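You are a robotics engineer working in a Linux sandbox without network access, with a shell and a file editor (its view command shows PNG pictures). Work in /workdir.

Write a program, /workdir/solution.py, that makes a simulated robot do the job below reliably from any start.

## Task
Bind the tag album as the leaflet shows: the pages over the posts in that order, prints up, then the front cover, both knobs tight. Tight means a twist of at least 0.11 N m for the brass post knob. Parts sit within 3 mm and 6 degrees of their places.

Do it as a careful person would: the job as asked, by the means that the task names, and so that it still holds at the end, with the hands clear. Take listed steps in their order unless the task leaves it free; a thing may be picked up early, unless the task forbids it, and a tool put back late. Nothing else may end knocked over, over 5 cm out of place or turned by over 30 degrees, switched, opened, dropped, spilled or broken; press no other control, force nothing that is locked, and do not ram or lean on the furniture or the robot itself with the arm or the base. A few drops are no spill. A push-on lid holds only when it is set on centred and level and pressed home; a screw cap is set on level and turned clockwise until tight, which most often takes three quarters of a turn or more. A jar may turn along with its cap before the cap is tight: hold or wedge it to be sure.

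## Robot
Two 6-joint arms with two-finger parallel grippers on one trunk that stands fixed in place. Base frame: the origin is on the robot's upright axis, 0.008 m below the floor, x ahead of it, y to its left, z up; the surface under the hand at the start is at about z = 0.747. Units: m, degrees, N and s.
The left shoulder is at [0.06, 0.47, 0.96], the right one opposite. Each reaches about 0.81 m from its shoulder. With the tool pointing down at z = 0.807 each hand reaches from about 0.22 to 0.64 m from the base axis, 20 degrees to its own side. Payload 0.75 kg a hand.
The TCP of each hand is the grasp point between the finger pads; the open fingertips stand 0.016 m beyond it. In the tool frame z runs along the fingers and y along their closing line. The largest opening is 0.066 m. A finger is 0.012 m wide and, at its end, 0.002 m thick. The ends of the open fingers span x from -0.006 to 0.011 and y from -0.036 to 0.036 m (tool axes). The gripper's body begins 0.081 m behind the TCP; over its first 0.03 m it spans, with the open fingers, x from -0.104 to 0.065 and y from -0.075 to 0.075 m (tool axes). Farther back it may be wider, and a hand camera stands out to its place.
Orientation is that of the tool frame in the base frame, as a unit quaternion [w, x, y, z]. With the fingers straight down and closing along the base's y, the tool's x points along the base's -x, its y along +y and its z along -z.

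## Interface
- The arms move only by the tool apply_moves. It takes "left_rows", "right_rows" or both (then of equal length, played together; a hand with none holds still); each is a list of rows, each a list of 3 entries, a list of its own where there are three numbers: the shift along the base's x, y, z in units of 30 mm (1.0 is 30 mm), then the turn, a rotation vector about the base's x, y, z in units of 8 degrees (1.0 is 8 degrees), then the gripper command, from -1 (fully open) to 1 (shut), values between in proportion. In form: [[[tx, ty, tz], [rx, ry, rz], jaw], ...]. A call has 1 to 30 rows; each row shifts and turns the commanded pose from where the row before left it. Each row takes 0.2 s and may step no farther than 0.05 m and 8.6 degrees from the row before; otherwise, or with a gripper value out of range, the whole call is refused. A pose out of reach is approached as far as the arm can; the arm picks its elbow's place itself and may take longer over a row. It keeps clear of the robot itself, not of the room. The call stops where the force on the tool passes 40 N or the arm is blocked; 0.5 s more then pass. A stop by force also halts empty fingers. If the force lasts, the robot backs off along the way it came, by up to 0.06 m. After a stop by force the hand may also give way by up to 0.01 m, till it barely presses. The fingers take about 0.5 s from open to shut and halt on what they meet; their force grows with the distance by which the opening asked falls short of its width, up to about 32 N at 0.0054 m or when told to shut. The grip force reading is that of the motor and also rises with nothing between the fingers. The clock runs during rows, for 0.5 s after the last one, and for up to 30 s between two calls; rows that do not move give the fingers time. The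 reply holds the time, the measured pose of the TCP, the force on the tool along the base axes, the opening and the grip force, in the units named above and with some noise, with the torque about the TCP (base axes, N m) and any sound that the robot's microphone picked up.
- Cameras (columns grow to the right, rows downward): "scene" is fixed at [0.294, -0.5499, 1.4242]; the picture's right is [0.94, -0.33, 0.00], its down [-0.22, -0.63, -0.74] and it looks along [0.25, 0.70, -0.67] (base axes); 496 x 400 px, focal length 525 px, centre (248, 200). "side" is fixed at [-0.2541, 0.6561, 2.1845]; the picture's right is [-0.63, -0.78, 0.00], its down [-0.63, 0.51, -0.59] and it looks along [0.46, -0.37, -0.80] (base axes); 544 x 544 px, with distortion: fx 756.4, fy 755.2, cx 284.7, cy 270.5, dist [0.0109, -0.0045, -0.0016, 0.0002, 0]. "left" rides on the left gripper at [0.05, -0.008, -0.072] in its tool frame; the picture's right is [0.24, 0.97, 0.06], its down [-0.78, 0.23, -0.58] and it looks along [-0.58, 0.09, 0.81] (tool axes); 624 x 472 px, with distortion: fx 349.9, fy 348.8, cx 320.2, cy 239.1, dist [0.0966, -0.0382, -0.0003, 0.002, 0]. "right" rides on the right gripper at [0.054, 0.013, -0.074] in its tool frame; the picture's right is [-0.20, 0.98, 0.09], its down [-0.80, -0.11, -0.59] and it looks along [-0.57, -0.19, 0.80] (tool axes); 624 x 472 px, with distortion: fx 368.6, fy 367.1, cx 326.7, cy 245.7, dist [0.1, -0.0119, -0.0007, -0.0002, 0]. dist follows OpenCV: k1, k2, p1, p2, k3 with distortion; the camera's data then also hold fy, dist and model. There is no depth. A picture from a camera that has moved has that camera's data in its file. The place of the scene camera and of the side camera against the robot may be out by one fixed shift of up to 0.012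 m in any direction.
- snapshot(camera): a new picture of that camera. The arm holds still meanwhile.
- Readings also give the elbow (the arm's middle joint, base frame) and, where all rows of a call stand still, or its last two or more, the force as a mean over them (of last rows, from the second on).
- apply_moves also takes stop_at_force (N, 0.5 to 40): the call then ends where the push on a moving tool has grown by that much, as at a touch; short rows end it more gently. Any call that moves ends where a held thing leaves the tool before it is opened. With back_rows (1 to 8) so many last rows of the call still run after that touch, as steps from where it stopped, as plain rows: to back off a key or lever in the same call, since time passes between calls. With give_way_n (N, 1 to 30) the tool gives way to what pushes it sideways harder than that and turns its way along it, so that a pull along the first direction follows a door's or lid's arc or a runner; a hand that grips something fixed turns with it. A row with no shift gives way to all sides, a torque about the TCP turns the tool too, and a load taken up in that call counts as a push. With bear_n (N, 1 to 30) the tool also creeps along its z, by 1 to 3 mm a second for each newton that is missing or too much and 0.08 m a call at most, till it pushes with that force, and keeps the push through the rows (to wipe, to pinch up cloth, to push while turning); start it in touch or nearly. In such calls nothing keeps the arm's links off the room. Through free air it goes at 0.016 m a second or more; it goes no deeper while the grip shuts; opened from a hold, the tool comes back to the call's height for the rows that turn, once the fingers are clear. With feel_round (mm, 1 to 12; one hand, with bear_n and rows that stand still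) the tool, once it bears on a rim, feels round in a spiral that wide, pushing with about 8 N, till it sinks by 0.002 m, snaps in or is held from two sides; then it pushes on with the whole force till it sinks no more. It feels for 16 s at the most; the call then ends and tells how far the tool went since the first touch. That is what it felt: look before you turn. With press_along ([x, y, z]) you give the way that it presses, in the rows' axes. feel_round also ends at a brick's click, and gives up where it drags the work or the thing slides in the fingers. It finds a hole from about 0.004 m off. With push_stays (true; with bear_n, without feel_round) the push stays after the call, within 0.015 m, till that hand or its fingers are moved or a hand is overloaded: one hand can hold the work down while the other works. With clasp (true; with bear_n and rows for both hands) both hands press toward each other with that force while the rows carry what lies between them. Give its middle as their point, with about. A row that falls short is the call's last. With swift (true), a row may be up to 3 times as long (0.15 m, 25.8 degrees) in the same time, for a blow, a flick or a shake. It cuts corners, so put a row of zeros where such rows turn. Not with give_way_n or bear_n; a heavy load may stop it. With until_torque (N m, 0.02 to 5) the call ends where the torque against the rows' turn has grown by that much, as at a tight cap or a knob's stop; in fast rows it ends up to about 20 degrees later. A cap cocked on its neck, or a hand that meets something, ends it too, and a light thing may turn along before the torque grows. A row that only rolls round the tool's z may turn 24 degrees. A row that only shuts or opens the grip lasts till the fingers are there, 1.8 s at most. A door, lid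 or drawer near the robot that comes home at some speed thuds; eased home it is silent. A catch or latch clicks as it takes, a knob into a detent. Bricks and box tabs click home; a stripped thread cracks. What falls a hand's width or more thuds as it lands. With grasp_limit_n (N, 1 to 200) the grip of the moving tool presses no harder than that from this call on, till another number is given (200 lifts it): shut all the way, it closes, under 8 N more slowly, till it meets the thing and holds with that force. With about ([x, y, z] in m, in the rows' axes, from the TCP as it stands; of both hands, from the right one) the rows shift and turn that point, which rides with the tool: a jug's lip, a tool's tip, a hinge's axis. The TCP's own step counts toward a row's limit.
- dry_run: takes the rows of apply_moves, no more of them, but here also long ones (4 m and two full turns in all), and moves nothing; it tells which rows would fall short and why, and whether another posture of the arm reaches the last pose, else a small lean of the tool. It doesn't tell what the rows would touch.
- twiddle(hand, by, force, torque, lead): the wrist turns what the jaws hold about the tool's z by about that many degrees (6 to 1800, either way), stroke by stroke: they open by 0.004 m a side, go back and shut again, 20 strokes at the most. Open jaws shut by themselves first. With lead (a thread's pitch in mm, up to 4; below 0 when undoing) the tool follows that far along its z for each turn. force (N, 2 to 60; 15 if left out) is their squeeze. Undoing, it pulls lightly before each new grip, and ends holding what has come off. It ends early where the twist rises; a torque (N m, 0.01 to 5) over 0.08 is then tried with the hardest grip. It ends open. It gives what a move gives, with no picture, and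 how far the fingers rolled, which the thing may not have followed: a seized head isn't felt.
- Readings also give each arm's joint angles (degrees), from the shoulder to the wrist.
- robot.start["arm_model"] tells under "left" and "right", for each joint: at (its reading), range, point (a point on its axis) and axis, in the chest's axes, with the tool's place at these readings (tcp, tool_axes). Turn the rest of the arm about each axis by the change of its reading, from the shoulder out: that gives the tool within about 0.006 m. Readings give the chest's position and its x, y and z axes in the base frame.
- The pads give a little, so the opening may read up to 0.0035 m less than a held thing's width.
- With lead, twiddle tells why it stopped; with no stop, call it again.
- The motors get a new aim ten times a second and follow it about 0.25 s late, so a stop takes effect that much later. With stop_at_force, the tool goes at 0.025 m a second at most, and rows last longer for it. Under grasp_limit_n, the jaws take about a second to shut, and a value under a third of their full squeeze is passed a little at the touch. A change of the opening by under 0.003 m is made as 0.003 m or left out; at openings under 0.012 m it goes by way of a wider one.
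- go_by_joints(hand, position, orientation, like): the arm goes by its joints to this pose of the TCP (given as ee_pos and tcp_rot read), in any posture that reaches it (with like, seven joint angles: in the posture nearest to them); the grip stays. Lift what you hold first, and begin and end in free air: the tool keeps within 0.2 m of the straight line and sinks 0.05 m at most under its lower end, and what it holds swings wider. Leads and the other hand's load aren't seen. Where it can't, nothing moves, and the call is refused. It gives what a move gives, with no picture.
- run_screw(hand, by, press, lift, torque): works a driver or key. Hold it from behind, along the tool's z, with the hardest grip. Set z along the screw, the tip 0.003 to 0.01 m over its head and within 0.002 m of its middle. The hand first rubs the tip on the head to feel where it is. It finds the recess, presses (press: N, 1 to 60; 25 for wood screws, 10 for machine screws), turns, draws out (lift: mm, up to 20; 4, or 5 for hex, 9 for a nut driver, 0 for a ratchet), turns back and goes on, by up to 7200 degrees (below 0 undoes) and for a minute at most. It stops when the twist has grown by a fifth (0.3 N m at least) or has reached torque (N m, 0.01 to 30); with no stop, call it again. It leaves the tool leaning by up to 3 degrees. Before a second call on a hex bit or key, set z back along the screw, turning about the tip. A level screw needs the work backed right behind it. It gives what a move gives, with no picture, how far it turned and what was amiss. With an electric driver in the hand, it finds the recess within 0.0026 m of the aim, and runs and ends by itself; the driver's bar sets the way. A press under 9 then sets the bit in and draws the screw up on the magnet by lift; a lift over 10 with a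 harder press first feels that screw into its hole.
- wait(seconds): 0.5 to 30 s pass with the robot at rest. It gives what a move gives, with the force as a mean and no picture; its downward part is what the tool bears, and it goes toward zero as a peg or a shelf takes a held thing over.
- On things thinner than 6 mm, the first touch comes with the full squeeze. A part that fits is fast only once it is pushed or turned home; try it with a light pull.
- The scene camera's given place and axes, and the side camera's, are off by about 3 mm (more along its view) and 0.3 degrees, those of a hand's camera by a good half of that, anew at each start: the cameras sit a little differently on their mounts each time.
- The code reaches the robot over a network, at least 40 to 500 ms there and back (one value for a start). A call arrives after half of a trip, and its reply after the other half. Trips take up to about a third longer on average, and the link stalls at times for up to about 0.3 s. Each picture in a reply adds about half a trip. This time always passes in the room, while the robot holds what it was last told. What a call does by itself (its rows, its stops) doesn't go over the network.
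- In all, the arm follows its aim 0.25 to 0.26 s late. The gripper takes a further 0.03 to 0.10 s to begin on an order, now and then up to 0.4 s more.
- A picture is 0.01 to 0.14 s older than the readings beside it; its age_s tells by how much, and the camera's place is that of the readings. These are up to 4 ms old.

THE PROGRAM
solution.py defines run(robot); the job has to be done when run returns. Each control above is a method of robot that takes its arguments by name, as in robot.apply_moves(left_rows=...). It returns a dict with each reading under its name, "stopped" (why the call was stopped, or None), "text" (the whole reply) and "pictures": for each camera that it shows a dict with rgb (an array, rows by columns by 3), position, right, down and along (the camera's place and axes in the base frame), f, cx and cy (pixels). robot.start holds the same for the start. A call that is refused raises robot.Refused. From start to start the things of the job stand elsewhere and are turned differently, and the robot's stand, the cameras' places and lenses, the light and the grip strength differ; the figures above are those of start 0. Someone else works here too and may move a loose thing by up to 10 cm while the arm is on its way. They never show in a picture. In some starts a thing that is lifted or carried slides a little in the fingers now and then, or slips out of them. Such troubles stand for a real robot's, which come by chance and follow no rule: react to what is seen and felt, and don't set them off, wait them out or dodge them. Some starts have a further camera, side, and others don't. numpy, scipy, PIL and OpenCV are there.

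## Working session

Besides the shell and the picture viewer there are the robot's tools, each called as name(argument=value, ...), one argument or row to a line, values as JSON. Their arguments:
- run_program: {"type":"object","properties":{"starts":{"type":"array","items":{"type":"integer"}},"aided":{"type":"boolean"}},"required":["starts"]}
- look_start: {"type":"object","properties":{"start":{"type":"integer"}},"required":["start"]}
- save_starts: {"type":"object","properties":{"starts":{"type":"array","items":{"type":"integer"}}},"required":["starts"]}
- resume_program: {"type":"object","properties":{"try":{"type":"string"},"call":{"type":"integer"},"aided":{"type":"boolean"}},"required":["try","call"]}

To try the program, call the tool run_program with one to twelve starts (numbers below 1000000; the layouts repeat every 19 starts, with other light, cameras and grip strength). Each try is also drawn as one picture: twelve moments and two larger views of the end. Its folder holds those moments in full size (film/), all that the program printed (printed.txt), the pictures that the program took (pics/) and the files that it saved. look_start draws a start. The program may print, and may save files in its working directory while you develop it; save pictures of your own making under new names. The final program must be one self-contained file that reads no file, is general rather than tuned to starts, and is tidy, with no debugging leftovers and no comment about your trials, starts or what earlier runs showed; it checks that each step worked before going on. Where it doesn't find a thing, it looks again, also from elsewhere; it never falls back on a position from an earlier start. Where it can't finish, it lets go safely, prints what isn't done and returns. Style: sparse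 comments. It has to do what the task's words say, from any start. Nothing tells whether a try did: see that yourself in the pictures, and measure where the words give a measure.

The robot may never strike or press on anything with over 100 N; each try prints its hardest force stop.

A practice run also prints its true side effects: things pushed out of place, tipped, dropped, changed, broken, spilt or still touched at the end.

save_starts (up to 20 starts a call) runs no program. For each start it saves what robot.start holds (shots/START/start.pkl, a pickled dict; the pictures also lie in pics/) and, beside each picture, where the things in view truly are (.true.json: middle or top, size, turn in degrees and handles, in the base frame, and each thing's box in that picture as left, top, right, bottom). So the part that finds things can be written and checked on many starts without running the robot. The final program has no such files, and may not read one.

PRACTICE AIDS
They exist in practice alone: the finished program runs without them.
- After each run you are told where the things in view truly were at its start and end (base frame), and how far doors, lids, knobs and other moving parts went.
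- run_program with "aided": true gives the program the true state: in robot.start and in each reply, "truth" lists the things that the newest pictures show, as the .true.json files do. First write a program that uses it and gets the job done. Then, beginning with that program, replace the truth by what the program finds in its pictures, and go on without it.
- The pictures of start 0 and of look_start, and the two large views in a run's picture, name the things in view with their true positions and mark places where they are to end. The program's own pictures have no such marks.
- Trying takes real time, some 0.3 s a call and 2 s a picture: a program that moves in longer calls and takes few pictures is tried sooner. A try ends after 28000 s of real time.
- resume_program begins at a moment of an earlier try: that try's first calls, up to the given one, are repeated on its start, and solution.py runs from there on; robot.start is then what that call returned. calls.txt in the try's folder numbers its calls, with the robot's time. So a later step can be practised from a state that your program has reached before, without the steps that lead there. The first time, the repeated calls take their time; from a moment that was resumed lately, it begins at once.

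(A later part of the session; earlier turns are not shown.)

```bash
cd /workdir && cat src/e_bench.py
```

```text
# ---------------------------------------------------------------- moving about and finding things

RACK, CLEAR = 19 * MM, 72 * MM
LEAFLET_X, STEEP = 0.77, 21 * DEG
BOTH = [0, 1]


def strays(A, B, limits):
    return bool(np.any(np.abs(step_to(A, B)) > limits))


class Bench:
    """The arms, and what they have seen of the things on the table."""

    def __init__(self, robot):
        self.arms = left, right = [Arm(robot, 'left'), Arm(robot, 'right')]
        left.other, right.other = right, left
        self.scene = Scene(self.arms)
        self.table = 0.75
        self.album, self.knob = Part(BACK, None, 'the back cover'), Part(KNOB, None, 'a knob')
        self.pages, self.front, self.stack = [], None, []

    @property
    def scale(self):
        return self.scene.scale

    def hues(self):
        return np.array([hue(page.tint) for page in self.pages])

    def height(self):
        """Height of the stack's top face over the back cover's."""
        return max(sum(part.shape.thick + INK for part in self.stack) - INK, 0) * self.scale

    def posts(self, which=BOTH):
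        return [post_bodies(self.height() / self.scale)[k] * self.scale for k in which]

    def post_points(self, which, *heights):
        return np.vstack([apply(self.album.T, HOLES[which] * self.scale + Z * z) for z in heights])

    def others(self, part):
        things = [self.album, self.knob, self.front, *self.pages]
        return [p for p in things if p is not part and not p.lost and p not in self.stack]

    def nearest_arms(self, T):
        return sorted(self.arms, key=lambda arm: norm(arm.shoulder - T[:3, 3]))

    def clear(self, arm):
        """The height at which the fingertips travel; the filled album is only just lifted."""
        return self.table + (14 * MM if arm.load is self.album and self.stack else CLEAR)

    def aloft(self, arm, T):
        return arm.within_reach(raised(T, max(self.clear(arm) - apply(T, TIPS)[2], 0)))

    def rise(self, arm, speed=0.4):
        if arm.tips()[2] < self.clear(arm) - 8 * MM:
            arm.go(self.aloft(arm, arm.at()), speed=speed)

    def dismiss(self, arm):
        """Queues the arm's way out of the middle."""
        if not (arm.queue or arm.bracing) and arm.at()[1, 3] * arm.sign < 0.27:
            here = self.aloft(arm, arm.at())
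            arm.plan(arm.route(here, hand_pose([0.36, arm.sign * 0.33, self.table + 0.16])))

    def travel(self, arm, T):
        """Goes to a high pose by way of the clear height, with the other arm out of the way."""
        if arm.queue:
            arm.play()
        self.dismiss(arm.other)
        way = np.linspace(arm.at()[:2, 3], T[:2, 3], 8)
        if arm.other.queue and norm(way - arm.other.at()[:2, 3]).min() < 0.26:
            arm.other.play()
        self.rise(arm)
        arm.go(T, speed=0.7 if arm.load else 1.0)

    def facing(self, arm, target, height, yaw=0.0, lean=0.0):
        """A hand pose whose camera has the target in the free part of its picture."""
        T = hand_pose(np.r_[target[:2], self.table + height], yaw, lean)
        eye = T @ arm.eye()
        ray = eye[:3, :3] @ [0, -0.25, 1]
        hit = eye[:3, 3] + ray * (target[2] - eye[2, 3]) / ray[2]
        return arm.within_reach(shift(*(target - hit)) @ T)

    def blot_load(self, arm, view):
        if arm.load:
            view.blot(view.hidden, apply(inv(arm.eye()) @ arm.held, arm.load.shape.body * self.scale), 2)

    def vantages(self, arm, T, points, span=0.14, margin=30):
        """Poses near T, turned like it, from which the points show beside the fingers and what they hold."""
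        view = arm.lens
        view.hidden[:] = 0
        arm.blot_fingers(view, arm.width if arm.load else arm.opening)
        self.blot_load(arm, view)
        free = cv2.distanceTransform(np.pad(1 - view.hidden[1:-1, 1:-1], 1), cv2.DIST_L2, 3)
        steps = np.linspace(-1, 1, 29)
        moves = np.array(list(itertools.product(steps, steps, (0, 0.15, 0.3)))) * span
        moves = moves[norm(apply(T, arm.wrist) + moves - arm.shoulder) < REACH]
        if not len(moves):
            return
        room = view.sample(view.pix(apply(inv(T @ arm.eye()), points - moves[:, None])), free)
        room = np.minimum(room / margin, 1)
        score = room.mean(1) + room.min(1) / 2 - 0.28 * norm(moves * [1, 1, 2]) / span
        while len(moves):
            best = moves[np.argmax(score)]
            if arm.can(shift(*best) @ T):
                yield shift(*best) @ T
            apart = norm(moves - best) > 0.3 * span
            moves, score = moves[apart], score[apart]

    def search(self, found, near):
        """Looks over the table, nearest places first, till found(view) is true."""
        places = [np.array([x, y, self.table]) for x in (0.25, 0.41, 0.57) for y in (0.01, -0.19, 0.19, -0.38, 0.38)]
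        places = [np.r_[near[:2], self.table]] + sorted(places, key=lambda p: norm(p[:2] - near[:2]))
        for height, yaw in ((0.17, 0), (0.14, 70)):
            for place in places:
                arm = self.arms[int(place[1] < 0)]
                T = self.facing(arm, place, height, -arm.sign * yaw * DEG, -30 * DEG * (place[0] < 0.32))
                if arm.can(T):
                    arm.opening = OPEN
                    self.travel(arm, T)
                    if found(arm.look()):
                        return True
        return False

    # ------------------------------------------------------------ the first look round

    def note(self, view):
        """Adds a picture to the calibration; tells whether all printed parts are known by now."""
        self.scene.note(view.arm, view, find_prints(view))
        parts = sorted(self.scene.parts, key=lambda p: -len(p.tints))
        if parts:
            self.table = np.median([p.T[2, 3] for p in parts]) - RACK
        parts = [p for p in parts if abs(p.T[2, 3] - self.table - RACK) < 30 * MM]
        self.front = next((p for p in parts if p.shape is FRONT), None)
        self.pages = []
        for part in parts:
            if part.shape is PAGE and all(norm(p.T[:3, 3] - part.T[:3, 3]) > 0.04 for p in self.pages):
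                self.pages.append(part)
        while len(self.pages) > len(HUES):
            self.pages.remove(min(itertools.combinations(self.pages, 2), key=lambda two: two[0].unlike(two[1].tint))[1])
        misses = np.abs(wrap(self.hues()[:, None] - np.array(list(HUES.values())) * DEG))
        pairs = linear_sum_assignment(misses ** 2)
        for i, k in zip(*pairs):
            self.pages[i].name = f'the {list(HUES)[k]} page'
        return self.front is not None and np.sum(misses[pairs] < 35 * DEG) == len(HUES)

    def survey(self):
        """Finds the parts and calibrates both arms on them."""
        rounds = ((0.23, 0, 0), (0.13, 0, 28), (0.11, 0, -18), (0.1, -75, 0), (0.1, 0, 0), (0.1, 80, 0), (0.1, 160, 0))
        for height, yaw, lean in rounds:
            for arm in self.arms:
                mine = [p.T[:3, 3] for p in self.scene.parts if p.T[1, 3] * arm.sign > 0]
                focus = np.mean(mine, 0) if mine else np.array([0.5, 0.2 * arm.sign, self.table])
                focus[:2] = min(focus[0], 0.52), arm.sign * max(arm.sign * focus[1], 0.18)
                arm.plan(arm.route(self.facing(arm, focus, height, -arm.sign * yaw * DEG, lean * DEG)))
            self.arms[0].play()
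            for arm in self.arms:
                self.note(arm.look())
        for arm in self.arms:
            arm.mask_margin = 5
            for y, height, yaw in ((0.04, 0.17, 0), (0.02, 0.12, 45)):
                self.travel(arm, hand_pose([0.42, arm.sign * y, self.table + height], -arm.sign * yaw * DEG))
                view = arm.look()
                complete = self.note(view)
                self.spot(self.album, view)
        if not (complete or self.search(self.note, arm.tips())):
            raise Trouble('some pages or the front cover are nowhere to be seen')
        self.front.name = 'the front cover'

    def gazing(self, arm, eye, target):
        """The hand pose whose camera, level at this place, has the target in the strip beyond the fingertips."""
        strip = arm.lens.rays(arm.lens.pix(apply(inv(arm.eye()), TIPS)) * [1, 0.5])[0]
        ray = unit(target - eye)
        turn, _ = Rotation.align_vectors([ray, np.cross(Z, ray)], [unit(strip), X])
        return pose(turn.as_matrix(), eye) @ inv(arm.eye())

    def read_leaflet(self):
        """Sorts the pages as two pictures of the leaflet behind the parts show them."""
        self.find(self.album)
        orders, stands = [], ((0.25, 0.32), (0.29, 0.26))
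        for up, aside, (x, height) in itertools.product((0, -0.04, 0.04), (0, -0.1, 0.1, -0.2, 0.2), stands):
            middle = np.array([0.82, self.album.T[1, 3] + aside, self.table + 0.15 + up])
            arm = self.arms[int(middle[1] < 0)]
            T = self.gazing(arm, [x, arm.sign * min(max(abs(middle[1]), 0.1), 0.2), self.table + height], middle)
            if arm.can(T):
                self.travel(arm, T)
                order = page_order(arm.look(), middle, self.hues())
                if order and order in orders:
                    self.pages = [self.pages[k] for k in order]
                    return
                orders.append(order)
        raise Trouble('the leaflet cannot be read')

    # ------------------------------------------------------------ keeping track of things

    def is_of(self, part, T, view, fit):
        """Whether a fit shows this part, which is expected at T, rather than another."""
        if not fit.good or fit.shape is not part.shape:
            return False
        if part.shape is FRONT or fit.tint is None:
            return True
        places = {p: self.album.T if p in self.stack else p.T for p in self.pages if p not in self.stack[:-2]}
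        places[part], here = T, self.scene.placed(view, fit)[:2, 3]
        return part is min(places, key=lambda p: p.unlike(fit.tint) + 0.2 * (norm(places[p][:2, 3] - here) > 0.03))

    def track(self, view, part, T):
        """The best fit of a printed part, near this pose or anywhere else in the picture."""
        guess = self.scene.seen(view, T)
        posts = POST_H - self.height() / self.scale if part in self.stack else 0
        fits = [Fit(view, part.shape, guess, reaches, posts) for reaches in ((6, 4, 3, 2.5), (24, 14, 8, 5, 3, 2.5))]
        if not any(f.share > 0.85 and self.is_of(part, T, view, f) for f in fits):
            fits += find_prints(view, 70 * DEG)
        return max((f for f in fits if self.is_of(part, T, view, f)), key=lambda f: f.share, default=None)

    def spot_print(self, view, part, T):
        fit = self.track(view, part, T)
        T = fit and self.scene.placed(view, fit)
        if fit is None or not -0.015 < T[2, 3] - self.table < 0.08:
            return None
        return self.scene.resting(view, fit) if tilt_of(T) < 3 * DEG else T

    def album_guesses(self, view, lift):
        yield self.album.T if lift else levelled(self.album.T)
        s, eye = self.scale, view.T[:3, 3]
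        z = self.table + lift + BACK.thick * s
        spots = [eye + ray * (z + POST_H * s / 2 - eye[2]) / ray[2] for ray, _ in brass_spots(view) if ray[2] < -0.3]
        for a, b in itertools.permutations(spots, 2):
            if abs(norm(a - b) - norm(HOLES[0] - HOLES[1]) * s) < 9 * MM:
                yield flat(np.r_[(a + b)[:2] / 2, z], np.arctan2(b[0] - a[0], a[1] - b[1])) @ shift(-HOLES[0, 0] * s)

    def album_fits(self, view, guesses, loose, which=BOTH):
        """Fits of the posts that the back cover's edges bear out."""
        for guess in itertools.islice(guesses, 40):
            posts = BrassFit([view], self.posts(which), guess, loose)
            if posts.good:
                if Fit(view, BACK, self.scene.seen(view, posts.T), (8, 5, 3, 2.5), POST_H, slack(3, 3, 0.5, 3)).good:
                    yield posts

    def spot_album(self, view):
        """The album's pose: level, unless the bare back cover clearly rests on something."""
        if self.stack:
            T = self.spot_print(view, self.stack[-1], raised(self.album.T, self.height()))
            return None if T is None else raised(levelled(T), -self.height())
        level = self.album_fits(view, self.album_guesses(view, 0), slack(10, 0.3, 0.1, 10))
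        unmoved = [self.album_fits(view, [self.album.T], slack(1, 0.1, 0.1, 0.1), [k]) for k in BOTH]
        best = next(itertools.chain(level, *unmoved * (not self.album.lost)), None)
        for lift in (6 * MM, RACK):
            for fit in self.album_fits(view, self.album_guesses(view, lift), slack(10, 5, 8, 10)):
                propped = tilt_of(fit.T) > 3 * DEG or fit.T[2, 3] > self.table + 11 * MM
                if propped and fit.share > 0.8 and fit.hits.sum() > (best.hits.sum() + 10 if best else 0):
                    return fit.T
        return best and (best.T if tilt_of(best.T) > 3 * DEG else levelled(best.T))

    def knobs_in(self, view):
        """Poses of the middles of the knobs in a picture, at the distances that their sizes suggest."""
        s, eye = self.scale, view.T[:3, 3]
        for ray, size in brass_spots(view):
            depths = (self.table + np.array([55, 7]) * MM - eye[2]) / min(ray[2], -0.01)
            depth = 17 * MM * s / size ** 0.5
            if ray[2] < -0.3 and 0.7 * depths[0] < depth < 1.5 * depths[1]:
                fit = fit_knob(view, eye + ray * np.clip(depth, *depths), s, self.knob.T[:3, 2])
                body = apply(fit.T, (KNOB.body + Z * KNOB.thick / 2) * s)
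                if fit.good and fit.hits[0] >= 24 and brass_share(view, body) > 0.45 and fit.T[0, 3] < LEAFLET_X:
                    yield fit.T

    def over_post(self, eye, p):
        """Whether the line of sight to a knob passes where it would sit on a post."""
        tips = self.post_points(BOTH, POST_H * self.scale)
        return norm(np.cross(tips - eye, unit(p - eye))).min() < 11 * MM

    def spot_knob(self, view):
        """The nearest loose knob; its height comes from crossing this line of sight with earlier ones."""
        knob, eye = self.knob, view.T[:3, 3]
        loose = [T[:3, 2:].T for T in self.knobs_in(view)
                 if -12 * MM < T[2, 3] - self.table < 60 * MM and not self.over_post(eye, T[:3, 3])]
        if not loose:
            return None
        axis, middle = min(loose, key=lambda found: norm(found[1] - knob.T[:3, 3]))
        ray = unit(middle - eye)
        sight = [(middle, np.eye(3) - 0.995 * np.outer(ray, ray))]
        for knob.sights in (knob.sights[-4:] + sight, sight):
            crossing = np.linalg.solve(sum(W for _, W in knob.sights), sum(W @ p for p, W in knob.sights))
            if all(norm(W @ (p - crossing)) < 2 * MM and norm(p - crossing) < 25 * MM for p, W in knob.sights):
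                break
        return knob_at(eye + ray * (crossing[2] - eye[2]) / ray[2], axis) @ shift(z=KNOB.thick * self.scale / 2)

    def spot_posts(self, view, T):
        """Takes the album to be under a flat part if the posts show in that part's holes."""
        length = POST_H - (T[2, 3] - self.album.T[2, 3]) / self.scale
        bodies = [body * self.scale for body in post_bodies(0, length)]
        posts = BrassFit([view], bodies, levelled(T), slack(1, 2, 0.1, 1.5), (7, 4, 3))
        brass = min(brass_share(view, apply(posts.T, P)) for P in bodies)
        if length > 4 * MM and posts.hits.min() > 13 and brass > 0.08:
            self.album.T, self.album.lost = flat(np.r_[T[:2, 3], self.album.T[2, 3]], yaw_of(T)), False

    def on_posts(self, part):
        """Whether a part lies where the posts must pass through its holes."""
        gap = step_to(self.album.T, levelled(part.T))
        in_line = norm(gap[:2]) < 6 * MM and abs(gap[5]) < 6 * DEG and tilt_of(part.T) < STEEP
        return in_line and 1.5 * MM < gap[2] < (POST_H + MM) * self.scale

    def spot(self, part, view):
        """Updates a part's pose from a picture; tells whether it shows there."""
        if part is self.album:
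            T = self.spot_album(view)
        else:
            T = self.spot_knob(view) if part is self.knob else self.spot_print(view, part, part.T)
        if T is not None:
            part.T, part.lost = T, False
            if part.shape in (PAGE, FRONT):
                self.spot_posts(view, T)
        return T is not None

    def find(self, part):
        """Searches for a lost part. A print may have shown only in part, so it gets a second look from above."""
        for _ in range(part.lost * (1 + (part.shape in (PAGE, FRONT)))):
            part.lost = True
            if not self.search(lambda view: self.spot(part, view), part.T[:3, 3]):
                raise Trouble(f'{part.name} is nowhere to be seen')

    def inspect(self, arm, part, hand):
        """Looks at a part from near this hand pose, and again from elsewhere if it doesn't show."""
        top = raised(part.T, self.height() * (part is self.album))
        corners = apply(top, outline(*np.outer(part.shape.half * self.scale, [-1, 1]).ravel(), 1)[0])
        for T in itertools.islice(self.vantages(arm, self.aloft(arm, hand), corners), 3):
            self.travel(arm, T)
            view = arm.look()
            if self.spot(part, view):
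                return view
        part.lost = True
        raise Trouble(f'{part.name} is not where it was')
```

```bash
cd /workdir && cat src/f_hands.py
```

```text
# ---------------------------------------------------------------- taking and putting down

FIRM, HARDEST = 16, 200
NARROW = 36 * MM


def squared(held, axis):
    """A part's pose in the tool's frame once the jaws have centred it and closed along this axis of it."""
    R = np.zeros((3, 3))
    R[:, axis], R[:, 2] = np.copysign(Y, held[1, axis]), unit(held[:3, 2] * [1, 0, 1])
    R[:, 1 - axis] = np.cross(R[:, 2], R[:, axis]) * (-1) ** axis
    return pose(R, held[:3, 3] * [1, 0, 1])


def tips_at(p, yaw=0.0, lean=0.0):
    return hand_pose(p, yaw, lean) @ shift(z=-TIP)


class Hands(Bench):
    def grasps(self, part, any_way=False):
        """Hand poses in a part's frame, the easiest first. Flat parts are taken by their long edges."""
        depth = part.shape.thick * self.scale
        if part is self.knob:
            yaws = (0, 180) if abs(part.T[2, 2]) < 0.5 else sorted(range(-165, 181, 15), key=abs)
            for lean, yaw in itertools.product(range(0, 47 if any_way else 1, 3), yaws):
                point = apply(part.T, -Z * depth / 2) - Z * (3.5 - 0.05 * lean) * MM
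                yield inv(part.T) @ tips_at(point, heading(part.T) + yaw * DEG, lean * DEG)
            return
        if tilt_of(part.T) > STEEP:
            yield from self.steep_grasps(part) if any_way and abs(part.T[2, 1]) < 0.2 else ()
            return
        offsets, skews = ((0, 18, -18, 33), (0, -7, 7, -13, 13)) if any_way else ((0,), (0,))
        leans = [*range(0, 47, 2), -10, -20, -30] if any_way else range(0, 13, 2)
        options = itertools.product(leans, offsets, skews, (-1, 1))
        for lean, offset, skew, side in sorted(options, key=lambda option: np.abs(option) @ [1, 0.2, 0.3, 0]):
            yield tips_at([0, -side * offset * MM, -depth], (90 * side + skew) * DEG, lean * DEG)

    def steep_grasps(self, part):
        """Grasps of a flat part that leans on one long edge, with a fingertip just beside that edge."""
        out, side = unit(part.T[:3, 2] * [1, 1, 0]), -np.sign(part.T[2, 0])
        edge = apply(part.T, np.array([side * part.shape.half[0], 0, -part.shape.thick]) * self.scale)
        finger = pose(rot(np.cross(Z, out) * (tilt_of(part.T) - 12 * DEG)), edge + out * 5 * MM)
        for lean, turn in itertools.product(range(0, 47, 4), (-90, 90)):
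            yield inv(part.T) @ finger @ tips_at(-out * OPEN / 2, heading(part.T) + turn * DEG, lean * DEG)

    def opening(self, part):
        return NARROW if part is self.knob else OPEN

    def has_room(self, part, hand):
        """Whether the open fingers keep clear of the other things."""
        half = self.opening(part) / 2
        fingers = TIPS + np.outer((-half, half), Y)
        if any(norm(apply(hand, fingers) - apply(snag, fingers[0])).min() < 9 * MM for snag in part.snags):
            return False
        ends = [(x, side * (half + y), TIP) for x in (-5 * MM, 5 * MM) for y in (-4 * MM, 2 * MM) for side in (-1, 1)]
        for other in self.others(part):
            P = apply(inv(other.T) @ hand, ends) / self.scale
            top = self.height() / self.scale * (other is self.album) - 1.5 * MM
            if np.any(np.all(np.abs(P[:, :2]) < other.shape.half, 1) & (P[:, 2] < top)):
                return False
            if other is self.album and norm(P[:, None, :2] - HOLES[:, :2]).min() < 12 * MM + (POST_H - top) / 4:
                return False
        return True

    def choose(self, part, goals, any_way=False):
        """The first grasp with which an arm reaches the part and all the poses of one of its goals."""
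        for grasp, arm in itertools.product(self.grasps(part, any_way), self.nearest_arms(part.T)):
            if arm.can(part.T @ grasp) and self.has_room(part, part.T @ grasp):
                for goal in goals(arm):
                    if all(arm.can(T @ grasp) for T in goal):
                        return arm, grasp, goal
        return None

    def lower(self, arm, T, point, within, hover):
        """Brings a point of the tool to where a swing of the shoulder leads it to pose T."""
        arm.go(arm.above(T, point, hover), speed=0.5)
        arm.aim(T, point, within)

    def sink(self, arm, z, press=2 * MM):
        """Lowers the fingertips to this height; tells whether their lowest corner gets about there."""
        for more in (0, 2.5, 5):
            if arm.swing(TIPS, z - press - more * MM, True) < z + 1.4 * MM:
                break
        return arm.tips()[2] < z + 2.5 * MM + 5 * MM * abs(arm.at()[2, 0])

    def touch_down(self, arm, lowest):
        for z in np.linspace(arm.tips()[2], lowest, int(abs(arm.tips()[2] - lowest) / (16 * MM)) + 2)[1:]:
            if arm.swing(TIPS, z, True) > z + 8 * MM:
                break

    def in_hand(self, arm, view):
        """Measures the held part's pose in the tool's frame."""
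        part, T, up = arm.load, arm.at() @ arm.held, 0
        if arm.width < 1.4 * part.shape.half[0] * self.scale:
            raise Trouble(f'{part.name} is not in the hand')
        if part is self.knob:
            part.T = BrassFit([view], [KNOB.body * self.scale], T, slack(3, 0.1, 0.1, 0.1)).T
        else:
            if part is not self.album:
                fit = self.track(view, part, T)
            elif self.stack:
                up = self.height()
                fit = self.track(view, self.stack[-1], T @ shift(z=up))
            else:
                fit = Fit(view, BACK, self.scene.seen(view, T), posts=POST_H)
            if not (fit and fit.good):
                return False
            part.T = self.scene.placed(view, fit) @ shift(z=-up)
        arm.held = inv(arm.at()) @ part.T
        return True

    def seize(self, arm, part, grasp):
        planned, small = part.T, part is self.knob
        arm.opening = self.opening(part)
        if small:
            yaw = heading(part.T @ grasp)
            self.inspect(arm, part, tips_at(part.T[:3, 3], yaw - np.copysign(100 * DEG, yaw + arm.sign)))
            if part.T[:3, 2] @ planned[:3, 2] < 0.9:
                raise Trouble('a knob lies otherwise than it seemed to')
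        self.inspect(arm, part, part.T @ grasp)
        if strays(planned, part.T, slack(10, 15, 5, 8)) or self.on_posts(part):
            raise Trouble(f'{part.name} has moved')
        arm.go(self.aloft(arm, part.T @ grasp))
        planned, pile = part.T, self.height() * (part is self.album)
        entry, within, hover = (0, 0.8 * MM, 18 * MM) if small else (pile + part.shape.thick - MM, MM, 12 * MM)
        for _ in range(3):
            aimed = part.T
            self.lower(arm, raised(part.T @ grasp, entry), TIPS, within, hover)
            if not self.spot(part, arm.look()) or strays(planned, part.T, slack(9, 6, 7, 8)):
                raise Trouble(f'{part.name} has moved')
            if not strays(aimed, part.T, slack(1.2 if small else 2.5, 4, 4, 4)):
                break
        z = apply(part.T @ grasp, TIPS)[2]
        if pile and self.sink(arm, z + pile):
            arm.go(raised(part.T @ grasp, 3 * MM), speed=0.15, touching=True)
        if arm.tips()[2] > z + 25 * MM or not self.sink(arm, z, 0 if small else 2 * MM):
            part.snags.append(part.T @ grasp)
            raise Trouble(f'the fingers do not get down beside {part.name}')
        arm.grip(0, HARDEST if small else FIRM)
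        part.sights, part.snags = [], []

    def take(self, arm, part, grasp):
        self.seize(arm, part, grasp)
        held = inv(arm.at()) @ part.T
        arm.load, arm.held = part, shift(y=-held[1, 3]) @ held if part is self.knob else squared(held, 0)
        if part is self.knob:
            self.in_hand(arm, arm.look())
        self.rise(arm, 0.3)

    def let_go(self, arm):
        part, arm.load = arm.load, None
        part.T = arm.at() @ arm.held
        arm.grip(self.opening(part))

    def put(self, arm, T):
        """Sets the held part down on the table."""
        part = arm.load
        self.travel(arm, self.aloft(arm, T @ inv(arm.held)))
        self.in_hand(arm, arm.look())
        goal = T @ inv(arm.held)
        touch = max(apply(goal, TIPS)[2], self.table + 6 * MM * abs(goal[2, 0]) - MM)
        arm.go(arm.above(goal, TIPS, (self.clear(arm) - self.table) / 2), speed=0.4)
        self.touch_down(arm, touch - 6 * MM)
        z = T[2, 3] + min(arm.tips()[2] - touch, 2 * MM)
        arm.press(0)
        self.let_go(arm)
        place = np.r_[part.T[:2, 3], z]
        part.T = knob_at(place, T[:3, 2]) if part is self.knob else flat(place, yaw_of(part.T))

    def lying(self, part, places):
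        """Poses of a part that lies at these places, lengthwise from the robot, the smaller turn first."""
        yaws = (0, 90, -90, 180) if part is self.knob else (90, -90)
        yaws = sorted(np.array(yaws) * DEG, key=lambda yaw: abs(wrap(yaw - yaw_of(part.T))))
        return [flat((x, y, self.table + part.shape.thick * self.scale), yaw) for x, y in places for yaw in yaws]

    def in_the_way(self, part, T):
        half = part.shape.half * self.scale + [16 * MM, 12 * MM]
        for other in self.others(part):
            rim = outline(*np.outer(other.shape.half * self.scale, [-1, 1]).ravel(), 5 * MM)[1]
            if np.any(np.all(np.abs(apply(inv(T) @ other.T, rim)[:, :2]) < half, 1)):
                return other
        return None

    def free_places(self, arm, part):
        places = [(0.28, arm.sign * y) for y in (0.15, 0.22, 0.29, 0.36)]
        return [T for T in self.lying(part, places) if not self.in_the_way(part, T)]

    def carry(self, part, places):
        """Moves a part to one of the poses that places(arm, part) gives."""
        plan = self.choose(part, lambda arm: [[T] for T in places(arm, part)], any_way=True)
        if plan is None:
            self.drag(part)
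            raise Trouble(f'{part.name} cannot be taken where it lies')
        arm, grasp, (goal,) = plan
        self.take(arm, part, grasp)
        self.put(arm, goal)

    def stand_up(self, knob):
        """Brings a toppled knob into the open, or there gives it a quarter turn by swinging the hand over it."""
        def places(arm, _):
            return [knob_at(apply(T, -top), -Z if axis[2] < -0.5 else Y * arm.sign) @ shift(*top)
                    for T in self.free_places(arm, knob) if 0.2 < abs(T[1, 3]) < 0.3]

        arm, axis, top = self.nearest_arms(knob.T)[0], knob.T[:3, 2], Z * KNOB.thick * self.scale / 2
        if all(strays(T, knob.T, slack(20, 15, 5, 15)) for T in places(arm, knob)):
            return self.carry(knob, places)
        yaw = arm.sign * 90 * DEG if axis[2] < -0.5 else heading(knob.T)
        before, after = (tips_at(apply(knob.T, -top), yaw, lean * DEG) @ shift(z=3 * MM) for lean in (-45, 45))
        self.take(arm, knob, inv(knob.T) @ before)
        self.put(arm, after @ arm.held)

    def stroke(self, start, end, yaw):
        """Presses the fingertips on a point, and moves them from there to another."""
        for lean, arm in itertools.product((0, 10, 20, -30, 30, 40, 50), self.nearest_arms(shift(*start))):
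            out = start - arm.shoulder
            way = yaw if lean == 0 else np.arctan2(out[1], out[0]) * (lean > 0)
            A, B = tips_at(start, way, lean * DEG), tips_at(end - Z * 4 * MM, way, lean * DEG)
            if arm.can(A) and arm.can(B):
                arm.opening = 14 * MM
                self.travel(arm, self.aloft(arm, A))
                self.lower(arm, A, TIPS, 2 * MM, 14 * MM)
                arm.swing(TIPS, start[2] - 4 * MM, True)
                arm.follow([arm.solve(shift(*p - end) @ B, arm.q) for p in np.linspace(start, end, 10)], touching=True)
                self.rise(arm)
                arm.opening = OPEN
                return
        raise Trouble('a part is out of reach')

    def drag(self, part):
        """Draws a leaning, far or hemmed-in part into the open."""
        pile = Z * self.height() * (part is self.album)
        start = part.T[:3, 3]
        way = min((start - other.T[:3, 3] for other in self.others(part)), key=norm, default=X)
        if tilt_of(part.T) > 15 * DEG:
            way = part.T[:3, 2]
        elif norm(way) > 0.11 or start[0] < 0.27:
            way = [0.32, 0.8 * start[1], 0] - start
        end = np.r_[start[:2] + unit(way[:2]) * 45 * MM, self.table + part.shape.thick * self.scale]
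        part.T, part.lost, part.snags = flat(end, yaw_of(part.T)), True, []
        self.stroke(start + pile, end + pile, wrap(2 * np.arctan2(way[1], way[0])) / 2)
```

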